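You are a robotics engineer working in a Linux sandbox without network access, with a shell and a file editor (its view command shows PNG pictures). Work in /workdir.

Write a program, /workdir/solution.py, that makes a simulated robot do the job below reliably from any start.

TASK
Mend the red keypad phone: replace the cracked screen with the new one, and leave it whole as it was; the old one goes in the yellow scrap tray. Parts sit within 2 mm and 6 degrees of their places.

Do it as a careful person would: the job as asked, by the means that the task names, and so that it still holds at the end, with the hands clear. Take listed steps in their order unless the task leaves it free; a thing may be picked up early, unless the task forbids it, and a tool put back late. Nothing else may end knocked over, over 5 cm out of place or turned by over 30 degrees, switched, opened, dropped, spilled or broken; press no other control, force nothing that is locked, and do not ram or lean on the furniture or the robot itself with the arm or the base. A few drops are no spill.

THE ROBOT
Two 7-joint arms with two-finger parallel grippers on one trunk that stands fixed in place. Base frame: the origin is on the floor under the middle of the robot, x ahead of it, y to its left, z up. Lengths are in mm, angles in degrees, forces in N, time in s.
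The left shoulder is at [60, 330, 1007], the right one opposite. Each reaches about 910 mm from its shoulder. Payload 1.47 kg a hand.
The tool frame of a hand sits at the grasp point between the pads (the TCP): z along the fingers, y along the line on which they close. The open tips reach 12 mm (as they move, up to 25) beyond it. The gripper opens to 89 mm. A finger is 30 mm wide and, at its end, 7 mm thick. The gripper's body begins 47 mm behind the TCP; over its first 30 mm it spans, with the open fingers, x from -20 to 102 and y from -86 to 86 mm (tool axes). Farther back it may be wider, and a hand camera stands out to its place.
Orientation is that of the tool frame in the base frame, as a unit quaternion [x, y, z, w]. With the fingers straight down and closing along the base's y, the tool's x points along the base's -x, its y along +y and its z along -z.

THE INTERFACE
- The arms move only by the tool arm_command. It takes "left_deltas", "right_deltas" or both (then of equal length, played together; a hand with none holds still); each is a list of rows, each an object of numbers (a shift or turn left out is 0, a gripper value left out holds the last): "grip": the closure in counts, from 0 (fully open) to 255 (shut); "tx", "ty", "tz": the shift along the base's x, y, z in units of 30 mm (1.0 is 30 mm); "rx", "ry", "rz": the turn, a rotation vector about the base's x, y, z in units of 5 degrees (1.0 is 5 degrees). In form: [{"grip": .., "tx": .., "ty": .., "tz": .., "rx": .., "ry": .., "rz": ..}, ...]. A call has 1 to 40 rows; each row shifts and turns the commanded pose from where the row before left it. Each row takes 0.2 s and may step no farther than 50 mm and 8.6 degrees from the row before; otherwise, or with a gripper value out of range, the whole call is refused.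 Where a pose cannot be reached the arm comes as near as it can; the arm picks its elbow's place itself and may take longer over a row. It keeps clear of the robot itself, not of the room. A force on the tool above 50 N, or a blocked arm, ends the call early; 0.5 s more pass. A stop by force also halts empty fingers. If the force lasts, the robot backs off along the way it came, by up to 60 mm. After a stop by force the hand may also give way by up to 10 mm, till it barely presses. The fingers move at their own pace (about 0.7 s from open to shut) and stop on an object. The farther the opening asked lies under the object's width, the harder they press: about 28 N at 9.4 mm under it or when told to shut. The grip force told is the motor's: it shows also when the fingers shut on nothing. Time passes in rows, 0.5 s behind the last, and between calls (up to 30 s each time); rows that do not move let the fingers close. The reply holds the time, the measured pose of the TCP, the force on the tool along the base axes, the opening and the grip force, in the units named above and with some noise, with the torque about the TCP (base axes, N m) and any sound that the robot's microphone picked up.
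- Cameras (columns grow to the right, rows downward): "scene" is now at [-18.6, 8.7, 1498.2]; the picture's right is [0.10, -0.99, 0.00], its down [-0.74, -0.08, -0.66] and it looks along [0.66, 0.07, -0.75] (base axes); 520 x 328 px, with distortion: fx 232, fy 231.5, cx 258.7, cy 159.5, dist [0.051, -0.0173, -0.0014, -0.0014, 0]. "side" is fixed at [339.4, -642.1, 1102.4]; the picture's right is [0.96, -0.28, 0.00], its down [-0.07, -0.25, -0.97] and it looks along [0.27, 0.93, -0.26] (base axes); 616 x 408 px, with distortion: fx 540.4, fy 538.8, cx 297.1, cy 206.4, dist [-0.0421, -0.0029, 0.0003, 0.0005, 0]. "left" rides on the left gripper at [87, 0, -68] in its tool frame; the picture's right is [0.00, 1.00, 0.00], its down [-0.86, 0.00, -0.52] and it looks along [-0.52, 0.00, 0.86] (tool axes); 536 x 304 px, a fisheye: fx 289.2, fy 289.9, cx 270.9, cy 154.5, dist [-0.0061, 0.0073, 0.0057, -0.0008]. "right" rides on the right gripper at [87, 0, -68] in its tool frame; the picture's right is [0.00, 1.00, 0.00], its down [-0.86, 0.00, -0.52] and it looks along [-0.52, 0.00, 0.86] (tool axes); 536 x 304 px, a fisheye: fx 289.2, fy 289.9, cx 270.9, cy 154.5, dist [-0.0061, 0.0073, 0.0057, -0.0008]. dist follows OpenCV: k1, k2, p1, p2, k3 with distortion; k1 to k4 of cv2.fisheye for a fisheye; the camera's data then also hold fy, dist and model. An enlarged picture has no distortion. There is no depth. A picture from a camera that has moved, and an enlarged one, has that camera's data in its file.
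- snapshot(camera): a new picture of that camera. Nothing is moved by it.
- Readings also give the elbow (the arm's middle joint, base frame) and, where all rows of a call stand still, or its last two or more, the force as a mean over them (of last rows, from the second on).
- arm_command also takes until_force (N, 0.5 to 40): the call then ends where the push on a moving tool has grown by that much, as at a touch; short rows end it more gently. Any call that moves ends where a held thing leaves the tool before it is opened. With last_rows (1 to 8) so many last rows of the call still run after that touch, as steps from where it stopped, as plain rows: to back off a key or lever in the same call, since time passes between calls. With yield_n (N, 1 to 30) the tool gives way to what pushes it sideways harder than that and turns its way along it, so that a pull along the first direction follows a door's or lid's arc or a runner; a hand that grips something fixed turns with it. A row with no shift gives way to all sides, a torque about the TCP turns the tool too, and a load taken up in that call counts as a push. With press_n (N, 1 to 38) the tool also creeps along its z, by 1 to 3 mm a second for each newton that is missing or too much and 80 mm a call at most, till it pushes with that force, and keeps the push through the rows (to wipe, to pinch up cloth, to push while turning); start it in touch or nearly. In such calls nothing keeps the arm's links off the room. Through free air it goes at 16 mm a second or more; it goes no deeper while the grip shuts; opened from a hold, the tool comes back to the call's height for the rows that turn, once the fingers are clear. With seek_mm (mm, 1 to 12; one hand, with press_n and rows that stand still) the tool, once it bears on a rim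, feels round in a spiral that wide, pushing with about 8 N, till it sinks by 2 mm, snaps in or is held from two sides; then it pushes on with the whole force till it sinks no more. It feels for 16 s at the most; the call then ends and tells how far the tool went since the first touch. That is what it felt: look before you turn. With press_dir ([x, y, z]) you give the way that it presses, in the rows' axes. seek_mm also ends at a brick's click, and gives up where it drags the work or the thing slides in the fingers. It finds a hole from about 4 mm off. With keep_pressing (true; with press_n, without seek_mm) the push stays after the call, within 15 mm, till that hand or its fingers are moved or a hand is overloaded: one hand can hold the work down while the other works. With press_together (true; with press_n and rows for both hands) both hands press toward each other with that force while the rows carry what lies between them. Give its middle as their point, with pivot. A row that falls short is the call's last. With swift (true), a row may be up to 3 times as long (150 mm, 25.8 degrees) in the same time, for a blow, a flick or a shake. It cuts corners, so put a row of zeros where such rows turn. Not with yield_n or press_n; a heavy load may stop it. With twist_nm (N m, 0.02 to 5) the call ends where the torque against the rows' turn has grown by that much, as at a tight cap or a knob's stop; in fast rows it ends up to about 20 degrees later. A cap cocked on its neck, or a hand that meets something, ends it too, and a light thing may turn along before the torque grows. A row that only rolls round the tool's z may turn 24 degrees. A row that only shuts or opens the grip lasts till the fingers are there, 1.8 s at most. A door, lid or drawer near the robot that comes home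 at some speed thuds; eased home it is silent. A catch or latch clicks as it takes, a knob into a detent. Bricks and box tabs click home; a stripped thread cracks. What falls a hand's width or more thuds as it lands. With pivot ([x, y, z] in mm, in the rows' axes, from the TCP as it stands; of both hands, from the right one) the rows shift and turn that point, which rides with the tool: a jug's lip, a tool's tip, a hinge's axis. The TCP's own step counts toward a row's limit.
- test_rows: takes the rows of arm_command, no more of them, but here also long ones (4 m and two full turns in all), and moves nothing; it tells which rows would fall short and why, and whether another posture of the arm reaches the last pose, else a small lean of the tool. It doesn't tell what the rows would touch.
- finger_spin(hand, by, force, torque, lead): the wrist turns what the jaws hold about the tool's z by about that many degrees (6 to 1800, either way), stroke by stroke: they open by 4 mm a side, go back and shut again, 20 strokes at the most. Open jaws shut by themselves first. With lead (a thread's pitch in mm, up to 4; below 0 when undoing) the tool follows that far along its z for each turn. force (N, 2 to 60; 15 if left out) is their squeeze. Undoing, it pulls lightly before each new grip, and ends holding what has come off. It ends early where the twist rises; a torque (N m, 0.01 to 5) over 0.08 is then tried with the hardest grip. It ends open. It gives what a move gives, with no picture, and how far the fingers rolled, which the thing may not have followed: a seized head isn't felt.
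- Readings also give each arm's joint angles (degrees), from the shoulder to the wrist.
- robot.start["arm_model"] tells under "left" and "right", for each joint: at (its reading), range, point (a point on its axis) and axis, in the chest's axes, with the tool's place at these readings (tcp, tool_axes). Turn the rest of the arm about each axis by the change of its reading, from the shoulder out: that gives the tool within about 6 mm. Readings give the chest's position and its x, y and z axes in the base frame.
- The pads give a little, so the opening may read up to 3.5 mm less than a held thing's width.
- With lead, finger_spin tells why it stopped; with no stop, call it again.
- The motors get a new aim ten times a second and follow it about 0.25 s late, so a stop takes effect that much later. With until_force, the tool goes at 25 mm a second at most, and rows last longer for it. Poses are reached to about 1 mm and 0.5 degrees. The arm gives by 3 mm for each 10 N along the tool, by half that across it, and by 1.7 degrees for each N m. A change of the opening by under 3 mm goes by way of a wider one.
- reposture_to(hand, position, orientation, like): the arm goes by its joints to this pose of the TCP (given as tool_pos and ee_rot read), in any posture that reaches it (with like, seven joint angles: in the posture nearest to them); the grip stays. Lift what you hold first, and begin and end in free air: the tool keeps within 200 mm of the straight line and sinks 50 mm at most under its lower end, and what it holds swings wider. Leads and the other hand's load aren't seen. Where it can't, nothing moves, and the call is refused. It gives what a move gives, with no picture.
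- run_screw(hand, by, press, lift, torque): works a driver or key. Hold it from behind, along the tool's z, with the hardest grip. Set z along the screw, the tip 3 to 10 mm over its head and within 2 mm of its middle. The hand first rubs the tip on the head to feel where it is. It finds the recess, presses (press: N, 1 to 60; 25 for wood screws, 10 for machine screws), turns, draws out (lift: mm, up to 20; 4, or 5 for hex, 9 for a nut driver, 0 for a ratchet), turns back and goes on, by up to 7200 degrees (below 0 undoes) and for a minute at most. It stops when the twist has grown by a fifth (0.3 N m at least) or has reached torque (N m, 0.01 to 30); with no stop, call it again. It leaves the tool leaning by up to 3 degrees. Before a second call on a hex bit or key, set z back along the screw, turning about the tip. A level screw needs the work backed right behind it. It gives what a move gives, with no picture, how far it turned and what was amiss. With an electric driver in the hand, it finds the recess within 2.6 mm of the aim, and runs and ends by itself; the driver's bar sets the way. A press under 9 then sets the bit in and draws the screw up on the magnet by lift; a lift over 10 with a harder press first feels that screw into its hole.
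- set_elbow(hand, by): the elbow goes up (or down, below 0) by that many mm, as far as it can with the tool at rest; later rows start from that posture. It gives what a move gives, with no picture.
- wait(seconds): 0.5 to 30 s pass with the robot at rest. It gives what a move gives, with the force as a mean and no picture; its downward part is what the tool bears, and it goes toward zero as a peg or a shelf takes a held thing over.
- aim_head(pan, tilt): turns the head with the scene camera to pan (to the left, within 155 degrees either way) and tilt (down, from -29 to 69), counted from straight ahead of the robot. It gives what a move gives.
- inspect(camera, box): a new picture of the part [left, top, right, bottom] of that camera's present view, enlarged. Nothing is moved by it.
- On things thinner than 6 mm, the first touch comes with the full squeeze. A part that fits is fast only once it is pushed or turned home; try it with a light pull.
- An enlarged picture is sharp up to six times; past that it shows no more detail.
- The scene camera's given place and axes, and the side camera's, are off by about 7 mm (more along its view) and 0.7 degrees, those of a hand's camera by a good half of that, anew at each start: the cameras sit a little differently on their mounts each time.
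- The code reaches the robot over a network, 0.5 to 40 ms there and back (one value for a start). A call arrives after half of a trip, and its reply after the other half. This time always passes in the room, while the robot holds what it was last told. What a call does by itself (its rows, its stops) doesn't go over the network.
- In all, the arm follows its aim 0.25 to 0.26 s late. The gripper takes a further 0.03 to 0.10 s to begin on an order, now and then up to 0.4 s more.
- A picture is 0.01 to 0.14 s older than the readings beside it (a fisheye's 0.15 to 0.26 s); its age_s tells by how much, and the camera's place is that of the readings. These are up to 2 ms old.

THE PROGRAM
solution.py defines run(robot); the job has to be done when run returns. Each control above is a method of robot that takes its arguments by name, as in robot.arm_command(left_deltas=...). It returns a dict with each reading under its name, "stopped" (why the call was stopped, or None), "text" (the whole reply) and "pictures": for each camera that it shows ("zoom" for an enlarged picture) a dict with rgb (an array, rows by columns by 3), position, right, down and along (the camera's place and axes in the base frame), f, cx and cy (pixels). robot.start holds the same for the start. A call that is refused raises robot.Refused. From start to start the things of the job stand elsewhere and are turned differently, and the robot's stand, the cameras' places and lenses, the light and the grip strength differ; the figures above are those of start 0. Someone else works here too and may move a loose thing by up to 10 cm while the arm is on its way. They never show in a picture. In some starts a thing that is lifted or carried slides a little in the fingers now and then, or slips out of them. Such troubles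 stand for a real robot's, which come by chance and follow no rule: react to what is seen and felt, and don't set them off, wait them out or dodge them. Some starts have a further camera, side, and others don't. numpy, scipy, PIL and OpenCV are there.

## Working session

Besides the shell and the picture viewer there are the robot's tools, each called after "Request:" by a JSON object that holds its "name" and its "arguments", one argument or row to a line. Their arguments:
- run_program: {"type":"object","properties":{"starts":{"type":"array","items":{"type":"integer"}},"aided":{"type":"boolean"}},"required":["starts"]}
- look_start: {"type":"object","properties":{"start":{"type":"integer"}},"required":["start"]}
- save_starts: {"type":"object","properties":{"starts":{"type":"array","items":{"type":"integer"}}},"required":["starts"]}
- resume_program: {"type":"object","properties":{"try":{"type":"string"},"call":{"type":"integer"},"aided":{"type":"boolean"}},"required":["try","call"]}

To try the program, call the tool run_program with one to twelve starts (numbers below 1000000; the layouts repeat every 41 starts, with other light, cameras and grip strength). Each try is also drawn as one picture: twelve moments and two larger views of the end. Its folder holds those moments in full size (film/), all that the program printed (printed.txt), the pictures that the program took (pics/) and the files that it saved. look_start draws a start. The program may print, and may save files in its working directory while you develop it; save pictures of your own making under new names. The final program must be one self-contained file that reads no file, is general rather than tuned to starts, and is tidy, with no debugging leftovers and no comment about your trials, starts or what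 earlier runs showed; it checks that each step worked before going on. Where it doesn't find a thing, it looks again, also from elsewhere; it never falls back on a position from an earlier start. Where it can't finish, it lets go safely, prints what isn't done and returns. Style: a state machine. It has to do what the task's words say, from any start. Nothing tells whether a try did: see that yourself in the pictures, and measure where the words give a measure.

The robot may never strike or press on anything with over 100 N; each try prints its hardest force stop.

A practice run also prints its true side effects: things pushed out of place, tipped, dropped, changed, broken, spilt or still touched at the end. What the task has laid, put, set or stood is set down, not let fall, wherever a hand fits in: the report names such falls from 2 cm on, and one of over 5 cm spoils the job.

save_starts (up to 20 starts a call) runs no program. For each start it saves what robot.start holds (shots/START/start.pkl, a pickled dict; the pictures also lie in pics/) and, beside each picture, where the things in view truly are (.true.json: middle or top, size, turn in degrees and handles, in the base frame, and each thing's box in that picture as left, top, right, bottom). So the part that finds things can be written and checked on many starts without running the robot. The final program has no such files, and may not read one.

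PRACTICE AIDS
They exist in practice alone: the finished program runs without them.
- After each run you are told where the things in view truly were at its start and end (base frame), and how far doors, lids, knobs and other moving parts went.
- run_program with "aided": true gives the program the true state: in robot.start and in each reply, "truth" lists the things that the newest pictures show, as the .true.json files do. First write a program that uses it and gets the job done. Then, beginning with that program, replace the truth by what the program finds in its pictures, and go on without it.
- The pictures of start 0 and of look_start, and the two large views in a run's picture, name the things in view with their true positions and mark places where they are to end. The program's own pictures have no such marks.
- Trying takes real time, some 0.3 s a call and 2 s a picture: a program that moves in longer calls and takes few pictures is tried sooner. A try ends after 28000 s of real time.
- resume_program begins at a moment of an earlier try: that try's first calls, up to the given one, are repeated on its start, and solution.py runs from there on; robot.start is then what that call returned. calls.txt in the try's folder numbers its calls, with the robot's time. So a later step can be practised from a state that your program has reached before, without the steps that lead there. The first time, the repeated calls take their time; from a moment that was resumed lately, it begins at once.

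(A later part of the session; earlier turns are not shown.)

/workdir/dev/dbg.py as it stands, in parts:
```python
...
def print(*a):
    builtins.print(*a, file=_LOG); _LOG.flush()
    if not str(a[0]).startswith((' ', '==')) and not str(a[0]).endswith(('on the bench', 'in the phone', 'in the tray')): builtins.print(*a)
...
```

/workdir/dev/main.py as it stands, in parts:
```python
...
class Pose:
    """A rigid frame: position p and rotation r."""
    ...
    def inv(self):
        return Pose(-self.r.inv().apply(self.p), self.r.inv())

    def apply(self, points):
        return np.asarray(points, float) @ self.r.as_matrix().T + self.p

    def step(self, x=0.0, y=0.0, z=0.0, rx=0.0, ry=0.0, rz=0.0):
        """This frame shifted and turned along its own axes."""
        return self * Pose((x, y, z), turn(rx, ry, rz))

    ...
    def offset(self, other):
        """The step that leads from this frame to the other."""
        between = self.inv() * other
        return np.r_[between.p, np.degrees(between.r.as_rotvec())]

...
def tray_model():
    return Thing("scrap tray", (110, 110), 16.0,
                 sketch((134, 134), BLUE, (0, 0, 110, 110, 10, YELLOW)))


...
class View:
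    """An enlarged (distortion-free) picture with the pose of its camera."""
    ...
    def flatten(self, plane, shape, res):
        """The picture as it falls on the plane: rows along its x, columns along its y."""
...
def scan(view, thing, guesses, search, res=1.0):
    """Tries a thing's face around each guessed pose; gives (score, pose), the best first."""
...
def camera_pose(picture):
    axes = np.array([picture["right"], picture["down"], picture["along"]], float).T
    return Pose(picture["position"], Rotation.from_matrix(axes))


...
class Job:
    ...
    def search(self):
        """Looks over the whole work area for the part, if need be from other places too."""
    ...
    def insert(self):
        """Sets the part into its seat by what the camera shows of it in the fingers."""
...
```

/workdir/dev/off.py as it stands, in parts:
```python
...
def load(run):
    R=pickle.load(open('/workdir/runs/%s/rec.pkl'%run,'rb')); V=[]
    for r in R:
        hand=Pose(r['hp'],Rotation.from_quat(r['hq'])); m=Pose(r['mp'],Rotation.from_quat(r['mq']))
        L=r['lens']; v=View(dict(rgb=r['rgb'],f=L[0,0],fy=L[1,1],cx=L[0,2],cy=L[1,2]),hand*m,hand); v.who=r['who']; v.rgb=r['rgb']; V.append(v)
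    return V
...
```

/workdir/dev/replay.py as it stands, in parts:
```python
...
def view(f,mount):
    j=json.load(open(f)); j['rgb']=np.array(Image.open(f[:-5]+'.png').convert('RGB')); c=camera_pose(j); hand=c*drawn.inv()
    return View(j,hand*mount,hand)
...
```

```bash
cd /workdir && sed -n 520,1182p solution.py | head -340
```

```text
    def tool_at(self, joints):
        """Where these joint angles put the tool."""
        model, pose = self.model, self.chest
        for angle, at, point, axis in zip(joints, model["at"], model["point"], model["axis"]):
            r = turn(*np.multiply(axis, angle - at))
            pose = pose * Pose(point - r.apply(point), r)
        return pose * Pose(model["tcp"], Rotation.from_matrix(np.transpose(model["tool_axes"])))

    @staticmethod
    def elbow_stray(joints):
        """How far the third joint is from the angle that keeps the elbow in."""
        return joints[2] + np.clip(10 + 1.5 * joints[1], 0, 22)

    def joints_for(self, goal):
        """Joint angles for a pose, with the elbow drawn in, away from what stands at the side."""
        x, y, _ = goal.p - self.shoulder
        bearing = np.degrees(np.arctan2(-y, x))
        return least_squares(lambda q: np.append(goal.offset(self.tool_at(q)), self.elbow_stray(q)),
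                             [bearing + 20, 30, -22, 100, 12, 50, bearing + goal.yaw]).x

    def take_posture(self, goal):
        self.note(self.robot.reposture_to(
            hand=self.side, position=goal.p.tolist(), orientation=goal.r.as_quat().tolist(),
            like=self.joints_for(goal).tolist()))
        self.aim = self.pose

    def cramped_at(self, goal):
        """Whether the elbow gets behind the shoulder there, where rows let it swing out."""
        return self.joints_for(goal)[1] < 2

    def strain(self, goal):
        """Zero if the pose is well in reach and keeps the elbow ahead of the shoulder."""
        x, y, up = goal.apply([0, 0, -self.HAND]) - self.shoulder
        out = np.hypot(x, y) - self.WRIST_OFFSET
        span = np.hypot(out, up)
        cosine = (self.UPPER_ARM ** 2 + span ** 2 - self.FOREARM ** 2) / (2 * self.UPPER_ARM * span)
        elevation = np.degrees(np.arctan2(up, out) + np.arccos(np.clip(cosine, -1, 1)))
        return max(0, span - (self.UPPER_ARM + self.FOREARM - 20), elevation - 76)

    def facing(self, point, distance, yaw=0.0, lean=0.0):
        """A hand pose that shows a point well clear of the fingers, from that distance.

        It is tipped forward or back as far as it takes to ease the strain.
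        """
        slant = np.radians(22)
        ahead = self.mount.p + distance * np.array([-np.sin(slant), 0, np.cos(slant)])
        turns = [turn(y=tip) * hand_down(yaw, lean) for tip in sorted(range(-30, 23, 2), key=abs)]
        return min((Pose(point - r.apply(ahead), r) for r in turns), key=self.strain)

    def picture(self, points):
        """A view of these points, taken once the hand has come to rest."""
        self.note(self.robot.wait(seconds=0.5))
        local = (self.pose * self.mount).inv().apply(points)
        radius = np.hypot(local[:, 0], local[:, 1]).clip(1e-6)
        scale = self.optics["f"] * np.arctan2(radius, local[:, 2]) / radius
        pixels = local[:, :2] * scale[:, None] + (self.optics["cx"], self.optics["cy"])
        size = np.array(self.optics["rgb"].shape[1::-1])
        low = np.clip(pixels.min(axis=0), 0, size - 60)
        high = np.clip(pixels.max(axis=0), low + 60, size)
        reply = self.robot.inspect(camera=self.side, box=[int(v) for v in (*low, *high)])
        picture = reply["pictures"]["zoom"]
        hand = Pose(self.pose.p, camera_pose(picture).r * self.drawn_mount.r.inv())
        return View(picture, hand * self.mount, hand)


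# ------------------------------------------------------------------------------------ job

class Job:
    """The state machine. Each state is a method that returns the next one."""

    AREA, AREA_MIDDLE = (350, 560), (-95, 10)   # the bench around the phone, in the phone's frame
    SURVEY_SHIFTS = ((0, 0), (-30, -120), (-30, 80), (60, 0))

    def __init__(self, robot):
        self.robot = robot
        self.arm = Arm(robot, "left")
        self.phone, self.tray = phone_model(), tray_model()
        layers, old, new = layer_models(), screen_model("cracked screen"), new_screen_model()
        self.parts = [*layers, old, new]
        self.scrapping = old, "tray"
        self.steps = ([(part, "bench") for part in layers] + [self.scrapping]
                      + [(part, "phone") for part in (new, *reversed(layers))])
        self.done = 0
        self.tries = Counter()
        self.failures = []                  # (grip, or None for a drag; where the part lay)
        self.overview = self.taken = None   # the last view of the work area, and its clutter
        self.views = []                     # the last views of the part in work
        self.grip = self.held = None        # how it is held, and its pose in the tool's frame
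        self.hold_known = False             # whether the camera has confirmed that pose
        self.doubt_last_step = False

    def run(self):
        state = self.find_phone
        try:
            while state:
                state = state()
        except (GiveUp, self.robot.Refused) as reason:
            self.give_up(reason)

    @property
    def part(self):
        return self.steps[self.done][0]

    @property
    def goal(self):
        return self.steps[self.done][1]

    @property
    def bench(self):
        return self.phone.pose.p[2]

    @property
    def seat(self):
        return self.phone.pose.step(*self.part.seat)

    # ----- states: getting ready

    def find_phone(self):
        """Clears the right arm away and looks for the phone with the head."""
        idle = Arm(self.robot, "right")
        idle.move(Pose((380, -330, 1100), idle.pose.r))
        guesses = [Pose((650, 200, BENCH_GUESS), turn(z=yaw)) for yaw in range(-90, 90, 10)]
        height, width = self.robot.start["pictures"]["scene"]["rgb"].shape[:2]
        box = [width // 4, height // 6, 3 * width // 4, 5 * height // 6]
        for pan, hand_y in ((16, None), (16, 340), (0, 340), (32, -20)):
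            if hand_y is not None:
                self.arm.take_posture(Pose((500, hand_y, 1120), hand_down()))
            self.robot.aim_head(pan=pan, tilt=47)
            picture = self.robot.inspect(camera="scene", box=box)["pictures"]["zoom"]
            view = View(picture, camera_pose(picture))
            score, pose = scan(view, self.phone, guesses, 400, 0.4)[0]
            if score > 0.55:
                self.phone.pose = pose
                return self.measure_phone
        raise GiveUp("the phone is not to be seen")

    def measure_phone(self):
        """Looks at the phone from several sides, which also calibrates the hand camera."""
        arm, phone = self.arm, self.phone
        arm.take_posture(arm.facing(phone.pose.p, 340, lean=10))
        for _ in range(3):
            self.travel(arm.facing(phone.pose.raised(phone.face_z).p, 280, lean=10))
            view = arm.picture(outline(phone.pose, (240, 200), phone.face_z))
            guesses = [phone.pose.step(rz=yaw) for yaw in range(-12, 13, 3)]
            phone.pose = scan(view, phone, guesses, 60)[0][1]
            views = []
            for aside, yaw, lean in ((0, 60, 8), (0, 0, -12), (0, -90, 15), (0, -45, 0),
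                                     (-60, 0, 16), (60, 0, 16)):
                self.travel(arm.facing(phone.pose.p + (0, aside, 30), 200, yaw, lean))
                views.append(arm.picture(outline(phone.pose, (130, 110), 30)))
            found = calibrate(phone, views, arm.drawn_mount)
            if found:
                arm.mount, phone.pose = found
                print(f"phone found at {np.round(phone.pose.p, 1)}")
                self.survey()
                return self.look
            phone.pose = phone.pose.step(rz=180)
        raise GiveUp("the phone could not be measured")

    # ----- states: one step

    def look(self):
        """Finds the step's part, and either ticks the step off or goes to grasp the part."""
        part = self.part
        if not part.marks:
            return self.learn
        if part.pose is None or not self.locate(part.pose):
            return self.search
        return self.judge

    def learn(self):
        """Learns the look of the part that has just been laid bare."""
        part = self.part
        part.pose = self.seat
        for lean in (10, 18, 2):
            self.views = [self.view_part(part.pose, 0, -8), *self.view_pair(part.pose, lean)][::-1]
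            learn_look(part, part.pose, self.views)
            if len(part.marks) >= 4:
                return self.judge
        raise GiveUp(f"the {part.name} does not show in the phone")

    def search(self):
        """Looks over the whole work area for the part, if need be from other places too."""
        part = self.part
        for shift in self.SURVEY_SHIFTS:
            self.survey(*shift)
            middle = self.phone.pose.step(*self.AREA_MIDDLE)
            guesses = [middle.step(z=z, rz=yaw) for z, yaw in product((2, 25), range(0, 360, 10))]
            tried = []
            for _, pose in scan(self.overview, part, guesses, 330, 0.6):
                apart = [np.abs(pose.offset(other)[[0, 1, 5]]) > (25, 25, 45) for other in tried]
                if len(tried) < 3 and self.in_area(pose) and all(map(any, apart)):
                    tried.append(pose)
                    if self.locate(pose):
                        return self.judge
        raise GiveUp(f"the {part.name} is not to be seen")

    def judge(self):
        """Goes on to the next step if the part lies where this one wants it."""
        if self.has_arrived():
            print(f"{self.part.name}: {'on' if self.goal == 'bench' else 'in'} the {self.goal}")
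            self.failures = []
            self.done += 1
            return self.look if self.done < len(self.steps) else self.finish
        if self.part.seated:
            print(f"{self.part.name}: does not sit right")
        self.tries[self.done] += 1
        if self.tries[self.done] > MOST_TRIES:
            raise GiveUp(f"the {self.part.name} could not be brought to the {self.goal}")
        in_phone = np.all(np.abs(self.on_bench(self.part.pose)) < np.divide(PHONE, 2))
        return self.drag if len(self.failed_here()) % 3 == 2 and not in_phone else self.grasp

    def grasp(self):
        """Closes the fingers on the part, after a last look from just above it and at it."""
        arm, part = self.arm, self.part
        grip = self.choose_grip()
        arm.set_opening(grip.opening)
        self.travel(part.pose.step(z=part.size[2] + 25) * grip.tool)
        pose = fit(part, part.pose, [*self.views, self.part_picture(part.pose)], 5)
        if pose is None:
            return self.miss(grip, "not seen where it was")
        part.pose = pose
        near = pose.step(z=part.size[2] + 3) * grip.tool
        touched = arm.feel(near, TOUCH + 1, 4.0)
        if not touched:
            arm.align(near)
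            touched = self.descend(pose, grip)
        close_up = fit(part, pose, [self.part_picture(pose)], 4, (1,) * 6)
        if close_up is None or np.abs(pose.offset(close_up)[:2]).max() > 2.5:
            return self.miss(grip, "not seen between the fingers")
        if not touched:
            self.descend(close_up, grip)
        if grip.tip[2] + self.depth_left(close_up, grip) > 0.7 * part.size[2]:
            return self.miss(grip, "no room for the fingers")
        arm.set_opening(grip.width - SQUEEZE)
        if not arm.holds(grip.width):
            arm.set_opening(grip.opening)
            return self.miss(grip, "the fingers found no hold")
        self.grip, self.held = grip, grip.tool.inv()
        return self.lift

    def drag(self):
        """Draws a part that the fingers cannot get around into the open, with their shut tips."""
        arm, part = self.arm, self.part
        top, yaw = part.pose.apply([0, 0, part.size[2]]), (part.pose.yaw + 90) % 180 - 90
        tool = Pose(top, hand_down(yaw)).raised(tip_reach(0))
        ways = [shift for shift in self.ways_out() if arm.can_reach(tool.shifted(shift))]
        earlier = self.failed_here().count(None)
        self.failures.append((None, part.pose.p))
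        if len(ways) <= earlier or not arm.can_reach(tool):
            return self.grasp
        print(f"{part.name}: dragging it into the open")
        arm.set_opening(0)
        self.travel(tool.raised(25))
        if arm.feel_down(25 + top[2] - self.bench, stride=2.0):
            arm.move(arm.aim.shifted(ways[earlier]), 3.0, press_n=DRAG_PUSH, yield_n=2 * DRAG_PUSH)
            arm.aim = arm.pose
            part.pose = part.pose.shifted(arm.pose.p - tool.p)
        arm.rise(30)
        arm.set_opening(part.grips[0].opening)
        return self.look

    def lift(self):
        """Draws the part straight up, which also opens a snap fit, and turns it level."""
        arm = self.arm
        self.part.seated = False
        self.failures = []
        self.paint(self.taken, self.part.pose, np.add(self.part.size, 24), 0)
        arm.rise(max(12, self.carry_height() - self.lowest_point()), 2.5)
        if not self.check_hold():
            return self.recover
        if self.goal == "tray":
            return self.scrap
        if self.goal == "phone" and self.grip is self.part.grips[0]:
            return self.insert
        return self.set_down

    def set_down(self):
        """Lays the part on a free spot of the bench."""
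        arm = self.arm
        for _ in range(3):
            spot = self.free_spot()
            if not self.carry(spot):
                return self.recover
            if self.lower_to(self.bench):
                break
            self.paint(self.taken, spot, self.part.size, 1)
            arm.rise(self.carry_height() - self.lowest_point())
        return self.release

    def scrap(self):
        """Lays the part in the tray, which it keeps in sight on the way."""
        arm, tray = self.arm, self.tray
        if tray.pose is None:
            return self.set_down
        for _ in range(4):
            if not self.carry(self.tray_spot()):
                return self.recover
            before = tray.pose
            view = arm.picture(outline(before, (260, 260), TRAY_RIM))
            if not self.find_tray(view, before, 110, 0.35):
                break
            if np.abs(before.offset(tray.pose)[:2]).max() < 8:
                if self.lower_to(self.bench + TRAY_FLOOR):
                    return self.release
                arm.rise(self.carry_height() - self.lowest_point())
        tray.pose = None
        return self.set_down

    def insert(self):
        """Sets the part into its seat by what the camera shows of it in the fingers."""
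        arm, part, seat = self.arm, self.part, self.seat
        if not self.carry(seat):
            return self.recover
        for _ in range(4):
            if not self.held_well():
                print(f"{part.name}: sits askew in the fingers")
                break
            goal = seat * self.held.inv()
            arm.align(goal.raised(part.lead))
            arm.feel_down(arm.pose.p[2] - goal.p[2] + 5, SLIDE_IN if part.snaps else TOUCH)
            if not self.check_hold():
                return self.recover
            if part.snaps:
                part.seated = self.near_seat(part.pose, 3.0) and self.snap_home()
            else:
                part.seated = self.near_seat(part.pose, 1.3 + self.extra_depth())
            if part.seated:
                return self.release
            print(f"{part.name}: did not go home")
            arm.rise(max(6, seat.p[2] + part.lead + 3 - self.lowest_point()), 2.5)
            if not self.check_hold():
                return self.recover
        else:
            self.doubt_last_step = self.steps[self.done - 1][1] == "phone"
        arm.rise(max(0, self.carry_height() - self.lowest_point()))
        return self.set_down

    def release(self):
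```

```bash
cd /workdir && sed -n 860,1182p solution.py
```

```text
        """Opens the fingers. If the part would not go home, the one under it is seated anew."""
        arm = self.arm
        self.part.pose = arm.pose * self.held
        arm.set_opening(self.grip.opening)
        self.grip = self.held = None
        arm.rise(12, 3.0)
        if self.doubt_last_step:
            self.doubt_last_step = False
            self.done -= 1
            self.part.seated = False
        return self.look

    def recover(self):
        """The part has left the fingers: it will lie somewhere under them."""
        print(f"{self.part.name}: slipped out of the fingers")
        self.part.pose = (self.arm.pose * self.held).level().at_height(self.bench)
        self.grip = self.held = None
        self.arm.rise(20, 5.0)
        return self.look

    def finish(self):
        """Makes sure that the old screen still lies in the tray, then takes the hand away."""
        if self.steps[-1] != self.scrapping:
            self.steps.append(self.scrapping)
            return self.look
        self.withdraw()
        print("the phone is mended")

    def give_up(self, reason):
        """Lets go safely and tells what is left to do."""
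        print(f"giving up: {reason}")
        for part, goal in self.steps[self.done:]:
            print(f"not done: {part.name} to the {goal}")
        try:
            if self.grip:
                self.arm.feel_down(self.lowest_point() - self.bench + 5, stride=2.0)
                self.release()
            self.withdraw()
        except (GiveUp, self.robot.Refused) as obstacle:
            print(f"the hand could not be withdrawn: {obstacle}")

    # ----- looking

    def on_bench(self, pose):
        """A pose's x and y in the phone's frame."""
        return self.phone.pose.inv().apply(pose.p)[:2]

    def in_area(self, pose):
        return np.all(np.abs(self.on_bench(pose) - self.AREA_MIDDLE) < np.divide(self.AREA, 2))

    def survey(self, x=0, y=0):
        """Takes a view of the whole work area; notes the free bench and the tray."""
        arm = self.arm
        middle = self.phone.pose.step(*self.AREA_MIDDLE)
        self.travel(arm.facing(middle.step(x, y).p, 470, lean=16))
        self.overview = arm.picture(outline(middle, self.AREA))
        self.taken = clutter(self.overview.flatten(middle, self.AREA, 1.0))
        self.find_tray(self.overview, middle, 330, 0.42)

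    def find_tray(self, view, around, search, least_score):
        guesses = [around.level().at_height(self.bench).step(rz=yaw) for yaw in range(0, 90, 6)]
        score, pose = scan(view, self.tray, guesses, search, 0.5)[0]
        self.tray.pose = pose if score > least_score else None
        return self.tray.pose is not None

    def part_picture(self, pose, margin=16):
        return self.arm.picture(outline(pose, np.add(self.part.size[:2], margin), self.part.face_z))

    def view_part(self, pose, aside, lean, margin=16):
        middle = pose.apply([0, 0, self.part.face_z])
        self.travel(self.arm.facing(middle + (0, aside, 0), 180, lean=lean))
        return self.part_picture(pose, margin)

    def side_steps(self, pose):
        """Two sideways shifts for a pair of views, kept toward the phone's line."""
        inward = np.clip(0.4 * (self.phone.pose.p[1] - pose.p[1]), -38, 38)
        return sorted((inward - 38, inward + 38), key=abs)

    def view_pair(self, pose, lean):
        return [self.view_part(pose, aside, lean) for aside in self.side_steps(pose)[::-1]]

    def locate(self, rough):
        """Measures the part's pose from two views, if it lies near the rough one."""
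        part, pose = self.part, rough
        for margin in (40, 110, 40):
            first, second = self.side_steps(pose)
            view = self.view_part(pose, first, 10, margin)
            found = fit(part, pose, [view], 6, (8,) * 6) or discover(part, pose, view)
            if found and np.linalg.norm(found.p - pose.p) < 15:
                self.views = [view, self.view_part(found, second, 10, 30)]
                found = fit(part, found, self.views, 10)
                if found:
                    part.pose = found
                    return True
            if not found and margin > 40:
                break
            pose = found or pose
        return False

    def near_seat(self, pose, over, beside=1.8):
        """Whether no corner of the part is farther than that over or beside its place."""
        size = self.part.size
        errors = np.abs(outline(pose, size) - outline(self.seat, size))
        return errors[:, :2].max() < beside and errors[:, 2].max() < over

    def has_arrived(self):
        part = self.part
        if self.goal == "phone":
            return part.seated and self.near_seat(part.pose, 3.0 if part.snaps else 2.0, 2.2)
        corners = outline(part.pose, part.size)
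        if self.goal == "bench":
            local = np.abs(self.phone.pose.inv().apply(corners))
            beside = (local[:, :2].min(axis=0) > np.divide(FIXTURE, 2) + 12).any()
            return beside and corners[:, 2].max() < self.bench + 4
        for shift in self.SURVEY_SHIFTS:
            self.survey(*shift)
            if self.tray.pose is not None:
                local = np.abs(self.tray.pose.inv().apply(corners)).max(axis=0)
                return np.all(local < (TRAY_INSIDE / 2 + 4, TRAY_INSIDE / 2 + 4, TRAY_RIM))
        raise GiveUp("the scrap tray is not to be seen")

    # ----- handling

    def travel(self, goal):
        """Moves the empty hand, over everything that lies on the bench."""
        arm = self.arm
        safe = self.bench + 85
        if arm.aim.p[2] < safe - 1:
            arm.move(arm.aim.at_height(safe), 15.0)
        over = goal.at_height(max(goal.p[2], safe))
        if abs(arm.elbow_stray(arm.joints)) > 22 or arm.cramped_at(over):
            arm.rise(max(0, safe + 25 - arm.aim.p[2]), 25.0)
            arm.take_posture(goal.at_height(max(goal.p[2], safe + 25)))
        arm.move(over)
        if goal.p[2] < safe:
            arm.move(goal, 10.0)

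    def withdraw(self):
        arm = self.arm
        arm.rise(40)
        if self.phone.pose is not None:
            self.travel(arm.facing(self.phone.pose.p, 400, lean=10))

    def miss(self, grip, reason):
        """Notes a failed grasp and backs off; gives the next state."""
        print(f"{self.part.name}: {reason}")
        self.failures.append((grip, self.part.pose.p))
        self.arm.rise(30)
        return self.look

    def failed_here(self):
        return [way for way, place in self.failures if np.linalg.norm(place - self.part.pose.p) < 8]

    def choose_grip(self):
        """The first grip that suits how the part lies and has failed least."""
        part = self.part

        def cost(choice):
            rank, grip = choice
            tool = part.pose * grip.tool
            slope, upright = np.abs(tool.r.as_matrix()[2, 1:])
            lowest = outline(tool.step(z=tip_reach(grip.width)), (30, grip.width))[:, 2].min()
            return (0.05 * rank + 0.6 * self.failed_here().count(grip) + (slope > 0.2)
                    + 5 * max(0, 0.85 - upright) + 3 * (abs(tool.yaw) > 135)
                    + 3 * (lowest < self.bench - 1))

        grips = list(part.grips)
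        grips += [replace(grip, lean=lean) for grip in grips for lean in (-20, 20)]
        grips += [replace(grip, reversed=True) for grip in grips]
        for _, grip in sorted(enumerate(grips), key=cost):
            if self.arm.can_reach(part.pose * grip.tool):
                return grip
        raise GiveUp(f"the {part.name} lies out of reach")

    def depth_left(self, pose, grip):
        """How far the hand still has to go down beside a part that has this pose."""
        return pose.inv().apply(self.arm.pose.p)[2] - grip.tool.p[2]

    def descend(self, pose, grip):
        """Sinks the open fingers to the grip's depth; True if they touch something first."""
        arm = self.arm
        for _ in range(4):
            depth = self.depth_left(pose, grip)
            if depth < 0.5:
                break
            if arm.feel(arm.aim.shifted(pose.r.apply([0, 0, -depth]))):
                return True
        return False

    def lowest_point(self):
        return outline(self.arm.pose * self.held, self.part.size)[:, 2].min()

    def carry_height(self):
        """Low, but over the tray's rim and over all that is in the phone or in the way."""
        tops = [outline(part.pose, part.size, part.size[2])[:, 2].max()
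                for part in self.parts if part is not self.part and part.pose is not None]
        tops += [self.bench + part.seat[2] + part.size[2]
                 for part in self.parts[self.parts.index(self.part) + 1:]]
        return max(self.bench + TRAY_RIM + 1, *tops) + CLEARANCE

    def check_hold(self):
        """Measures how the part sits in the fingers now; False if it is gone."""
        arm, part = self.arm, self.part
        if not arm.holds(self.grip.width):
            return False
        view = self.part_picture(arm.pose * self.held, 24)
        if not arm.holds(self.grip.width):
            return False
        axes = np.abs(self.held.r.as_matrix().T)
        slack = np.r_[axes @ (10, 0.3, 10), axes @ (0.3, 10, 0.3)]
        pose = fit(part, view.hand * self.held, [view], 6, slack)
        if pose is None:
            pivot = view.hand.step(z=tip_reach(self.grip.width) - 3)
            guesses = [pivot.step(z=dz, ry=angle) * pivot.inv() * view.hand * self.held
                       for dz, angle in product((-3, 0, 3, 6), range(-36, 37, 6))]
            pose = fit(part, scan(view, part, guesses, 20, 1.5)[0][1], [view], 4, slack)
        self.hold_known = pose is not None
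        if self.hold_known:
            self.held = view.hand.inv() * pose
        part.pose = view.hand * self.held
        return True

    def extra_depth(self):
        """By how much the fingers reach deeper than meant, and so land before the part does."""
        return max(0, self.grip.tool.p[2] - self.held.inv().p[2])

    def held_well(self):
        """Whether the fingers will clear the phone when the part is in its seat."""
        error = np.abs(self.grip.tool.offset(self.held.inv()))
        return self.hold_known and error[4] < 4 and error[0] < (6 if self.part.snaps else 2.5)

    def carry(self, place):
        """Brings the part over a place, level; False if it is lost on the way."""
        arm = self.arm
        goal = place.at_height(self.carry_height()) * self.held.inv()
        if abs(goal.yaw) > 130:
            goal = place.at_height(self.carry_height()).step(
                rz=np.clip(goal.yaw, -130, 130) - goal.yaw) * self.held.inv()
        arm.move(goal, 20.0)
        return self.check_hold()

    def lower_to(self, z):
        """Lowers the part until it rests; False if that is well over the height z."""
        arm = self.arm
        arm.move((arm.aim * self.held).level() * self.held.inv(), 5.0)
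        if not arm.feel_down(max(1, self.lowest_point() - z - 5), TOUCH + 1, 4.0):
            arm.feel_down(self.lowest_point() - z + 5)
        return self.lowest_point() - z < 3 or not self.hold_known

    def snap_home(self):
        """Presses the part home and tries it with a light pull."""
        arm = self.arm
        arm.feel_down(12, SNAP_PUSH)
        held_back = not arm.rise(4.5, 0.3, until_force=SNAP_PULL) and "pop" not in arm.text
        if held_back:
            arm.feel_down(6, SNAP_PUSH / 2, 0.5)
        return held_back and arm.holds(self.grip.width)

    def paint(self, chart, pose, size, value):
        """Gives a rectangle this value in a chart of the work area."""
        middle = self.phone.pose.step(*self.AREA_MIDDLE)
        corners = middle.inv().apply(outline(pose, size))[:, :2] + np.divide(self.AREA, 2)
        cv2.fillConvexPoly(chart, np.round(corners[:, ::-1]).astype(np.int32), value)

    def obstacles(self):
        """A chart of the work area with 1 on the fixture, the tray and the other parts."""
        chart = np.zeros(self.AREA, np.float32)
        self.paint(chart, self.phone.pose, FIXTURE, 1)
        for other in (self.tray, *self.parts):
            if other is not self.part and other.pose is not None:
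                self.paint(chart, other.pose, other.size, 1)
        return chart

    def ways_out(self):
        """Shifts along the bench for the part, those that lead past the fewest things first."""
        part, chart = self.part, self.obstacles()
        self.paint(chart, self.phone.pose, FIXTURE, 0.3)
        self.paint(chart, self.phone.pose, np.add(PHONE, 20), 1)

        def cost(shift):
            swept = np.zeros_like(chart)
            self.paint(swept, part.pose.shifted(shift), np.add(part.size, 40), 0.1)
            for share in (0.25, 0.5, 0.75, 1):
                self.paint(swept, part.pose.shifted(share * shift), part.size, 1)
            return np.sum(swept * chart) + 0.1 * shift[0]

        shifts = [turn(z=yaw).apply((50, 0, 0)) for yaw in range(0, 360, 45)]
        return sorted((shift for shift in shifts
                       if self.on_bench(part.pose.shifted(shift))[0] > -200), key=cost)

    def free_spot(self):
        """A bare spot with room for the part and the fingers, near the phone but not the tray.

        Parts that come out later get the nearer spots, so that none is carried over another.
        """
        taken, promised = np.maximum(self.taken, self.obstacles()), np.zeros_like(self.taken)
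        x, y = np.indices(taken.shape) + np.reshape(
            np.subtract(self.AREA_MIDDLE, np.divide(self.AREA, 2)), (2, 1, 1))
        later = [part for part, goal in self.steps[self.done + 1:] if goal == "bench"]
        for part in (*reversed(later), self.part):
            length, width = part.size[:2]
            room = int(width + 48), int(length + 36)
            cost = cv2.boxFilter(4 * taken + 0.1 * promised, -1, room, normalize=False,
                                 borderType=cv2.BORDER_REPLICATE)
            cost += np.hypot(x, y) + 1.5 * np.clip(60 - y, 0, None)
            cost[(x > -15) | (x < -240 + length / 2) | (np.abs(y) > 210)] = np.inf
            best = np.unravel_index(np.argmin(cost), cost.shape)
            spot = self.phone.pose.step(x[best], y[best])
            self.paint(promised, spot, (length + 8, width + 8), 1)
        return spot

    def tray_spot(self):
        """A place over the tray's middle, with the hand turned as little as its reach allows."""
        middle = Pose(self.tray.pose.p, self.phone.pose.r)
        for inward, yaw, tilt in ((0, 0, 0), (8, 25, 0), (12, 50, 0), (12, 50, 8), (14, 50, 16)):
            spot = middle.step(-inward, inward / 2).step(ry=-tilt).step(rz=yaw)
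            if self.arm.can_reach(spot.at_height(self.carry_height()) * self.held.inv()):
                return spot
        raise GiveUp("the scrap tray is out of reach")


def run(robot):
    Job(robot).run()
```

```bash
cd /workdir && python3 - <<'E'
import glob,json,numpy as np
from PIL import Image
d='runs/032_start61873'
for f in sorted(glob.glob(d+'/pics/*_zoom.json'),key=lambda f:int(f.split('/')[-1].split('_')[0])):
    j=json.load(open(f)); p=np.array(j['position']); im=Image.open(f[:-5]+'.png')
    ray=np.array(j['along'])+np.array(j['right'])*(im.width/2-j['cx'])/j['f']+np.array(j['down'])*(im.height/2-j['cy'])/j['f']
    hit=p+ray*(760-p[2])/ray[2]
    print(f.split('/')[-1][:-10],np.round(hit[:2]).astype(int),int(p[2]),end=' | ')
E
echo; ls runs/032_start61873; head -5 runs/032_start61873/calls.txt | cut -c1-200
```

```text
003 [625 201] 1500 | 008 [688 167] 1034 | 012 [705 173] 965 | 015 [710 165] 947 | 019 [703 163] 968 | 025 [710 161] 955 | 028 [711 174] 968 | 032 [711 157] 967 | 036 [629 174] 1207 | 040 [708 165] 934 | 043 [708 155] 956 | 047 [709 175] 956 | 052 [709 168] 897 | 062 [713 169] 851 | 067 [699 169] 876 | 070 [542 312] 876 | 082 [554 311] 930 | 088 [560 319] 934 | 091 [684 166] 933 | 095 [688 159] 953 | 098 [689 171] 953 | 104 [681 166] 895 | 116 [677 167] 864 | 120 [667 168] 874 | 124 [665 338] 875 | 136 [694 333] 925 | 139 [697 330] 925 | 142 [711 166] 929 | 146 [710 157] 950 | 149 [710 174] 949 | 154 [711 167] 894 | 164 [713 168] 852 | 168 [702 169] 870 | 171 [550 227] 869 | 183 [557 221] 929 | 186 [560 229] 931 | 189 [713 165] 923 | 193 [711 159] 943 | 196 [711 171] 943 | 202 [711 167] 887 | 214 [712 168] 855 | 219 [703 169] 868 | 222 [687 268] 868 | 233 [695 265] 922 | 236 [702 264] 922 | 239 [727 165] 924 | 243 [728 168] 939 | 246 [727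 162] 939 | 249 [630 175] 1208 | 256 [727 157] 902 | 262 [727 158] 871 | 266 [729 168] 888 | 271 [725  38] 889 | 273 [733  -3] 889 | 286 [728  34] 927 | 289 [729  35] 927 | 292 [631 177] 1209 | 299 [724  20] 889 | 308 [724  20] 860 | 312 [726  36] 889 | 317 [ 312 -133] 890 | 319 [ 334 -172] 890 | 322 [587 159] 890 | 333 [593 156] 924 | 336 [592 156] 924 | 339 [629 177] 1209 | 346 [587 141] 885 | 356 [587 139] 856 | 361 [588 158] 890 | 366 [727  38] 892 | 368 [735  -3] 892 | 378 [727  33] 926 | 381 [729  35] 927 | 385 [631 178] 1207 | 393 [723  21] 891 | 404 [723  20] 859 | 409 [724  37] 890 | 413 [ 311 -137] 890 | 415 [ 333 -177] 890 | 418 [589 156] 889 | 429 [592 154] 924 | 434 [592 154] 922 | 437 [630 175] 1207 | 443 [586 139] 884 | 451 [586 137] 856 | 455 [588 156] 889 | 459 [727  35] 888 | 461 [733  -5] 888 | 472 [728  33] 928 | 475 [731  34] 930 | 478 [629 175] 1207 | 481 [629 175] 1207 | 484 [585 -51] 926 | 488 [584 -44] 930 | 494 [582 -65] 855 | 502 [581 -67] 825 | 506 [585 -20] 860 | 510 [728 169] 888 | 516 [728 158] 871 | 522 [731 169] 938 | 525 [729 162] 939 | 528 [695 264] 920 | 531 [702 264] 921 | 538 [709 265] 865 | 548 [714 266] 835 | 552 [688 269] 868 | 555 [704 168] 868 | 565 [713 169] 857 | 572 [708 158] 943 | 575 [710 171] 944 | 578 [557 222] 927 | 581 [559 230] 931 | 587 [567 225] 877 | 594 [572 226] 836 | 599 [549 228] 871 | 602 [703 170] 870 | 612 [715 168] 853 | 623 [707 155] 949 | 627 [708 174] 948 | 630 [693 333] 925 | 633 [695 331] 924 | 639 [699 333] 867 | 647 [703 333] 833 | 651 [666 337] 876 | 654 [668 168] 875 | 665 [678 168] 864 | 671 [691 158] 953 | 674 [691 172] 951 | 677 [555 310] 931 | 680 [560 319] 933 | 686 [566 310] 877 | 696 [573 311] 833 | 700 [545 316] 877 | 703 [700 170] 875 | 712 [717 168] 852 | 724 [705 154] 955 | 727 [708 176]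 956 | 730 [729  33] 927 | 733 [731  34] 929 | 736 [629 177] 1207 | 
calls.txt
film
film.png
pics
printed.txt
solution.py
1 2.6 s arm_command
2 3.8 s aim_head
3 3.8 s inspect
4 9.1 s reposture_to
5 10.0 s arm_command
```

```bash
cd /workdir && python3 - <<'E'
from PIL import Image,ImageDraw
d='runs/032_start61873/pics/'
ns=[249,292,319,339,385,478]
M=Image.new('RGB',(1500,800))
for k,n in enumerate(ns):
    im=Image.open(d+f'{n:03d}_zoom.png'); print(im.size); im.thumbnail((500,400)); M.paste(im,(500*(k%3),400*(k//3)))
    ImageDraw.Draw(M).text((500*(k%3)+3,400*(k//3)+3),str(n),fill=(255,0,255))
M.save('m.png')
E
```

```text
(536, 536)
(536, 536)
(536, 536)
(536, 536)
(536, 536)
(536, 536)
```

View /workdir/m.png

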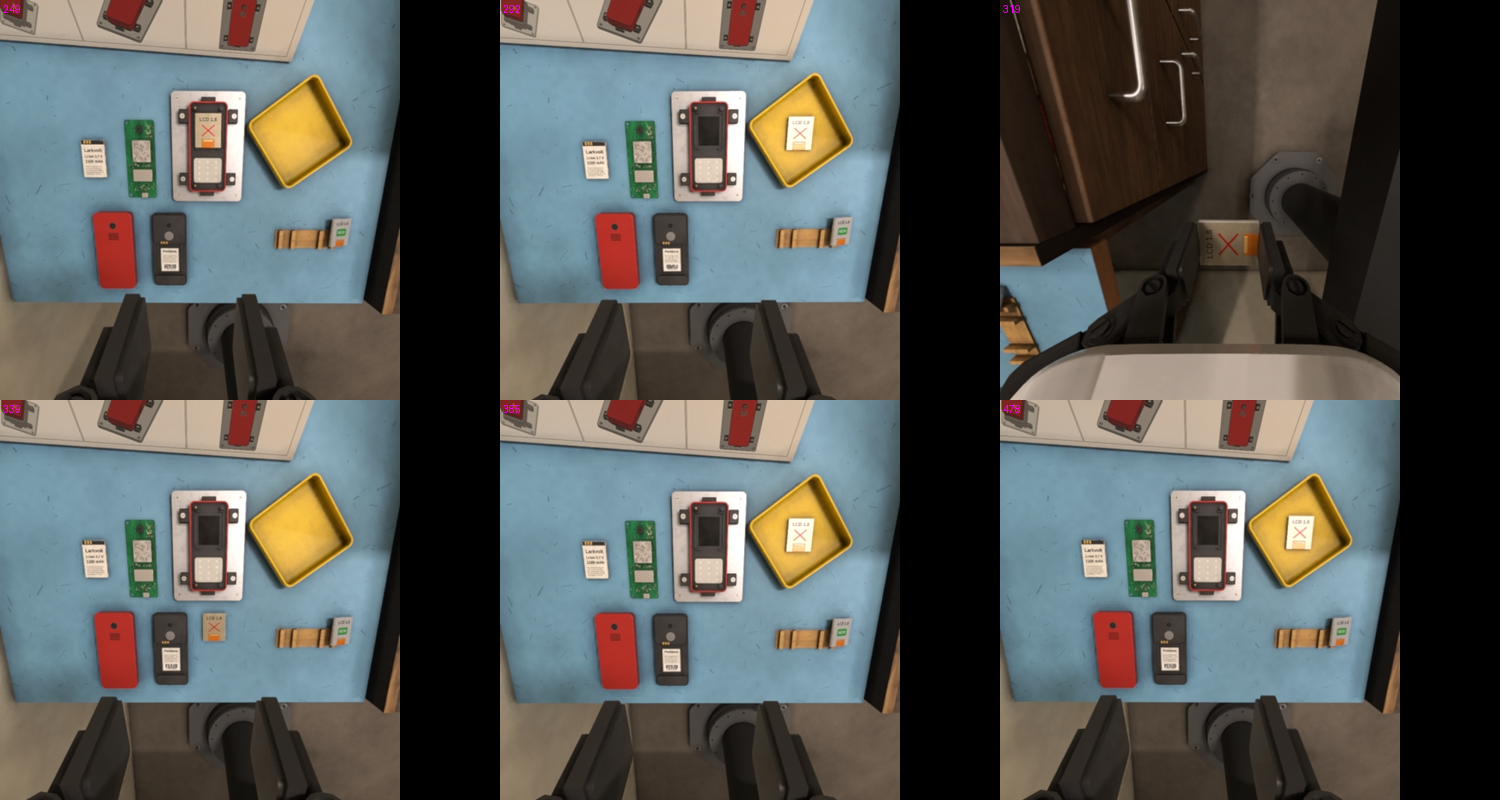

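```bash
cd /workdir && ls; ls runs | wc -l; ls runs/032_start61873/pics | head -20; nproc; cat mk.sh; cat dev/dbg.py | head -80
```

```text
a.txt
b.txt
dev
e0.npy
e0b.npy
endpics.py
ins.py
m.png
mk.sh
mont.py
ov.py
pics
runs
shots
solution.py
start0
summ.py
t.py
85
000_left.json
000_left.png
000_right.json
000_right.png
000_scene.json
000_scene.png
000_side.json
000_side.png
003_zoom.json
003_zoom.png
008_zoom.json
008_zoom.png
012_zoom.json
012_zoom.png
015_zoom.json
015_zoom.png
019_zoom.json
019_zoom.png
025_zoom.json
025_zoom.png
2
#!/bin/bash
cd /workdir; cat dev/main.py "$@" > solution.py; python3 -c "import ast;ast.parse(open('solution.py').read())"


# ======== debugging wrapper (not part of the program)
import pickle, time, sys
np.set_printoptions(precision=2, suppress=True, linewidth=200)
_REC = []
import builtins
_LOG = open('log.txt', 'w')
def print(*a):
    builtins.print(*a, file=_LOG); _LOG.flush()
    if not str(a[0]).startswith((' ', '==')) and not str(a[0]).endswith(('on the bench', 'in the phone', 'in the tray')): builtins.print(*a)
def _ps(p): return 'None' if p is None else '%s r%s' % (p.p, np.degrees(p.r.as_rotvec()))
_fit = fit
def fit(thing, guess, views, search, slack=(20,)*6):
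    p = _fit(thing, guess, views, search, slack)
    print('    fit', sys._getframe(1).f_code.co_name, len(views), [v.n for v in views], _ps(p), '' if p is None else 'd %s' % guess.offset(p))
    return p
_scan = scan
def scan(view, thing, guesses, search, res=1.0):
    r = _scan(view, thing, guesses, search, res)
    if len(guesses) > 1 and sys._getframe(1).f_code.co_name != 'climb': print('    scan', sys._getframe(1).f_code.co_name, thing.name, '%.2f' % r[0][0], _ps(r[0][1]))
    return r
_learn = learn_look
def learn_look(part, pose, views):
    _learn(part, pose, views); print('    learnt', part.name, len(part.marks), np.array([m.point[2] for m in part.marks]).round(1))
_cal = calibrate
def calibrate(phone, views, mount):
    r = _cal(phone, views, mount); print('    cal', r and (mount.offset(r[0]), _ps(r[1]))); return r
_pic = Arm.picture
def _picture(self, pts):
    v = _pic(self, pts); v.n = len(_REC)
    _REC.append(dict(rgb=v.blurred[0].astype(np.uint8), lens=v.lens, hp=v.hand.p, hq=v.hand.r.as_quat(), mp=self.mount.p, mq=self.mount.r.as_quat(), who=sys._getframe(1).f_code.co_name))
    return v
Arm.picture = _picture
_note = Arm.note
_ST = dict(ey=-1e9, t=0, truth={})
def _n(self, r):
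    _note(self, r); _ST['t'] = r.get('time_s', 0)
    for t in r.get('truth') or []:
        if isinstance(t, dict) and 'centre' in t: _ST['truth'][t['name']] = t
    if self.side == 'left' and _ST['t'] > 4: _ST['ey'] = max(_ST['ey'], r['left_elbow'][1]); _ST['j'] = r['left_joint angles']
    ex = [l[:170] for l in r['text'].split('\n') if not l.startswith(('left_', 'right_', 'time_s', 'chest', 'head', 'left joints allow', 'hardest press', 'stops so far', 'right joints allow', 'arm_model')) and l.strip()]
    ex = [('touch' if 'changed by as much' in l else l) for l in ex]
    if ex and _ST['t'] > 0: print('      ! t=%.1f' % _ST['t'], self.pose.p, 'F', r[self.side + '_contact_force'], 'w', self.width, ex)
Arm.note = _n
_cr = Arm.can_reach
def _can(self, goal):
    t = self.robot.test_rows(left_deltas=self.rows(self.aim, goal, 1000.0))['text']; r = _cr(self, goal)
    if not r or not _ST.get('cr'): print('    can_reach', r, t[:300])
    _ST['cr'] = 1; return r
Arm.can_reach = _can
_al = Arm.align
def _align(self, goal):
    _al(self, goal); print('    aligned', goal.offset(self.pose))
Arm.align = _align
_tp = Arm.take_posture
def _take(self, goal):
    j = self.joints; _tp(self, goal); print('    posture', j, '->', self.joints)
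Arm.take_posture = _take
_fd = Arm.feel_down
def _feel(self, distance, force=TOUCH, stride=1.0):
    z = self.pose.p[2]; r = _fd(self, distance, force, stride); print('    feel %.1f F%.1f went %.1f' % (distance, force, z - self.pose.p[2]), r); return r
Arm.feel_down = _feel
_so = Arm.set_opening
def _open(self, o):
    _so(self, o)
    if self.squeeze > 1 or abs(self.width - o) > 2 or sys._getframe(1).f_code.co_name == 'grasp' and o < self.width + 2 and _ST.get('o', 0) - o > 12: print('    opening %.0f -> w %.1f gf %.1f' % (o, self.width, self.squeeze), self.pose.p)
    _ST['o'] = o
Arm.set_opening = _open
_ch = Job.check_hold
def _check(self):
    r = _ch(self)
    if r: print('    hold', self.grip.tool.offset(self.held.inv()), 'w', self.arm.width, 'gf', self.arm.squeeze, 'seat', self.seat.offset(self.part.pose) if self.goal == 'phone' else '')
    return r
Job.check_hold = _check
def _wrap(name):
    f = getattr(Job, name)
    def g(self):
        print('== %s t=%.0f elbow_y<=%.0f' % (name, _ST['t'], _ST['ey']), _ST.get('j', '')); _ST['ey'] = -1e9
        if name == 'judge': print('    pose', _ps(self.part.pose), 'seat', self.seat.offset(self.part.pose) if self.goal == 'phone' else '')
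```

```bash
cd /workdir && cat > traydata.py <<'E'
"""collects the survey pictures of all runs"""
import glob,json,re,pickle,numpy as np
from PIL import Image
out=[]
for d in sorted(glob.glob('runs/*')):
    try: t=open(d+'/printed.txt').read()
    except: continue
    m=re.search(r'phone found at \[(.*?)\]',t)
    if not m: continue
    ph=[float(x) for x in m.group(1).split()]
    for f in sorted(glob.glob(d+'/pics/*_zoom.json'),key=lambda f:int(f.split('/')[-1].split('_')[0])):
        j=json.load(open(f))
        if 1130<j['position'][2]<1300: out.append((f,ph))
print(len(out),len({f.split('/')[1] for f,_ in out}))
pickle.dump(out,open('surveys.pkl','wb'))
E
python3 traydata.py
```

```text
364 66
```

```bash
cd /workdir && cat > trayeval.py <<'E'
import sys,pickle,json,numpy as np,cv2
sys.path.insert(0,'dev')
from main import *
from PIL import Image
def load(f):
    j=json.load(open(f)); j['rgb']=np.array(Image.open(f[:-5]+'.png').convert('RGB'))
    return View(j,camera_pose(j))
if __name__=='__main__':
    S=pickle.load(open('surveys.pkl','rb'))
    tray=tray_model(); res=[]
    for f,ph in S:
        v=load(f); mid=Pose(ph).step(-95,10)
        # independent reference: the largest yellow blob
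        im=v.flatten(mid.step(z=16),(400,400),0.5); r,g,b=np.log(im.clip(5)).transpose(2,0,1)
        m=np.uint8(g-b-2*abs(r-g-0.1)>0.4); n,l,st,c=cv2.connectedComponentsWithStats(m)
        if n<2: print('no yellow',f); continue
        k=1+np.argmax(st[1:,4]); ref=mid.step((c[k][1]-199.5)*2,(c[k][0]-199.5)*2)
        gs=lambda p:[p.step(rz=y) for y in range(0,90,6)]
        true=scan(v,tray,gs(ref),16,0.5)[0]
        false=max([(s,p) for dx in range(-300,301,120) for dy in range(-300,301,120) for s,p in scan(v,tray,gs(mid.step(dx,dy)),60,0.5)[:1] if np.linalg.norm(p.p-ref.p)>90],key=lambda h:h[0])
        res.append((f,true[0],false[0],true[1].p-ph,false[1].p-ph,st[k,4]*4,true[1]))
    pickle.dump(res,open('trayres.pkl','wb'))
    t=np.array([r[1] for r in res]); fa=np.array([r[2] for r in res])
    print(len(res),'true',np.percentile(t,[0,5,50,100]).round(2),'false',np.percentile(fa,[0,50,95,100]).round(2))
    for r in sorted(res,key=lambda r:r[1]-r[2])[:25]: print(r[0][5:-10],round(r[1],2),round(r[2],2),r[3][:2].round(),r[4][:2].round(),r[5])
    p=np.array([r[3] for r in res]); print(p.min(0),p.max(0))
E
time python3 trayeval.py
```

```text
Still running in the background as job /tmp/bash_jobs.1000/8689b75f9590 (pid 6371).
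```

```bash
cat /tmp/bash_jobs.1000/8689b75f9590/stdout; ps aux | grep trayeval | head -3
```

```text
agent     6691  0.0  0.0   4320  2696 ?        S    05:57   0:00 grep trayeval
```

```bash
cat /tmp/bash_jobs.1000/8689b75f9590/stdout | cut -c1-200
```

```text
364 true [0.5  0.52 0.64 0.77] false [0.25 0.33 0.42 0.55]
032_start61873/pics/385 0.52 0.55 [  23. -128.] [-391. -299.] 10904
032_start61873/pics/292 0.52 0.54 [  23. -128.] [-391. -296.] 10900
032_start61873/pics/481 0.51 0.51 [  23. -128.] [-387. -299.] 10860
032_start61873/pics/478 0.51 0.51 [  23. -128.] [-387. -299.] 10860
024_start7/pics/479 0.51 0.49 [  21. -172.] [-392. -318.] 11204
031_start984/pics/303 0.53 0.45 [ -19. -130.] [-399. -303.] 11388
032_start61873/pics/249 0.63 0.55 [  23. -128.] [-385. -300.] 12748
032_start61873/pics/437 0.63 0.53 [  23. -128.] [-388. -296.] 12756
030_start988/pics/246 0.64 0.54 [  24. -130.] [-386. -298.] 12944
024_start8/pics/294 0.53 0.42 [  19. -167.] [-295.  286.] 10920
029_start32/pics/251 0.59 0.47 [  34. -126.] [-385. -308.] 13032
032_start61873/pics/339 0.63 0.52 [  23. -128.] [-390. -296.] 12772
024_start7/pics/504 0.52 0.41 [  21. -176.] [-406. -350.] 11656
025_start7/pics/460 0.51 0.4 [  21. -172.] [-342. -303.] 11248
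024_start7/pics/242 0.62 0.5 [  20. -172.] [-390. -317.] 12964
029_start32/pics/297 0.5 0.37 [  34. -126.] [-383.   51.] 11272
030_start984/pics/296 0.53 0.4 [ -18. -130.] [-398. -300.] 11420
024_start7/pics/289 0.51 0.38 [  21. -172.] [-384. -326.] 11204
029_start32/pics/300 0.5 0.36 [  34. -126.] [-381.   52.] 11280
031_start984/pics/300 0.53 0.4 [ -19. -130.] [-398. -302.] 11388
025_start7/pics/373 0.62 0.48 [  21. -172.] [-388. -315.] 12896
024_start4/pics/286 0.54 0.4 [  11. -131.] [-400. -323.] 10780
030_start988/pics/295 0.53 0.39 [  24. -131.] [-300.  309.] 11052
024_start8/pics/297 0.53 0.38 [  19. -167.] [-381. -326.] 10912
025_start11/pics/508 0.57 0.42 [  25. -162.] [-332. -291.] 11060
[-151.99348398 -189.23870307    0.        ] [34.12086261 -9.19336167  0.        ]
```

```bash
cd /workdir && cp dev/main.py dev/main_v7.py && cat > trayeval2.py <<'E'
import sys,pickle,json,glob,re,numpy as np,cv2
from trayeval import *
def yellow_square(view, around, search, res=0.5, avoid=None):
    side, rim = int(110*res), int(12*res)
    square = np.pad(np.ones((side, side), np.float32), rim, constant_values=-1)
    margin = int(search*res); hits=[]
    for yaw in range(0, 90, 6):
        plane = around.step(z=16, rz=yaw)
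        image = view.flatten(plane, np.add(square.shape, 2*margin), res)
        red, green, blue = np.log(image.clip(5)).T
        yellow = np.clip((green - blue - 2*abs(red - green - 0.12) - 0.2)/0.3, 0, 1).T
        scores = cv2.matchTemplate(yellow, square, cv2.TM_CCORR)/side**2
        if avoid is not None:
            a=plane.inv().apply(avoid)[:2]*res+margin
            i,j=np.indices(scores.shape); scores[np.hypot(i-a[0],j-a[1])<130*res]=-1
        i, j = np.unravel_index(np.argmax(scores), scores.shape)
        hits.append((float(scores[i, j]), plane.step((i-margin)/res, (j-margin)/res, -16)))
    return max(hits, key=lambda h: h[0])
if __name__=='__main__':
    R=pickle.load(open('trayres.pkl','rb')); S=dict(pickle.load(open('surveys.pkl','rb')))
    out=[]
    for r in R:
        v=load(r[0]); mid=Pose(S[r[0]]).step(-95,10)
        s,p=yellow_square(v,mid,330); fs,fp=yellow_square(v,mid,330,avoid=p.p)
        d=r[6].offset(p)
        out.append((r[0],s,fs,d[0],d[1],(d[5]+45)%90-45))
    a=np.array([o[1:] for o in out])
    for k,n in enumerate('true false dx dy dyaw'.split()): print(n,np.percentile(a[:,k],[0,1,5,50,95,99,100]).round(2))
    for o in sorted(out,key=lambda o:o[1])[:6]: print(o[0],np.round(o[1:],2))
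    for o in sorted(out,key=lambda o:-o[2])[:6]: print(o[0],np.round(o[1:],2))
E
time python3 trayeval2.py
```

```text
true [0.75 0.77 0.78 0.92 0.96 0.97 0.98]
false [0.   0.   0.   0.02 0.08 0.09 0.11]
dx [-1.09 -1.04 -0.92 -0.    0.92  1.74  1.86]
dy [-1.04 -0.78 -0.33  0.81  2.33  2.8   2.91]
dyaw [-6.   -2.22  0.    0.    0.    6.    6.  ]
runs/024_start7/pics/504_zoom.json [ 0.75  0.05 -0.18  1.69  0.  ]
runs/030_start984/pics/296_zoom.json [ 0.77  0.01 -0.99  2.4   0.  ]
runs/030_start984/pics/299_zoom.json [ 0.77  0.01 -0.58  2.26  0.  ]
runs/030_start988/pics/556_zoom.json [0.77 0.01 0.19 1.44 0.  ]
runs/032_start123456/pics/298_zoom.json [ 0.77  0.01 -0.73  2.13  0.  ]
runs/030_start988/pics/295_zoom.json [0.77 0.01 0.44 1.54 0.  ]
runs/024_start2/pics/258_zoom.json [ 0.94  0.11 -0.41  0.68  0.  ]
runs/024_start2/pics/311_zoom.json [ 0.81  0.1  -0.66  0.48  0.  ]
runs/028_start20/pics/282_zoom.json [0.79 0.09 0.38 0.75 0.  ]
runs/029_start32/pics/036_zoom.json [ 0.92  0.09 -0.17  2.81  0.  ]
runs/028_start20/pics/242_zoom.json [0.92 0.09 0.69 1.13 0.  ]
runs/028_start23/pics/287_zoom.json [0.82 0.08 0.64 0.81 0.  ]
real	3m9.259s
user	4m10.382s
sys	0m13.472s
```

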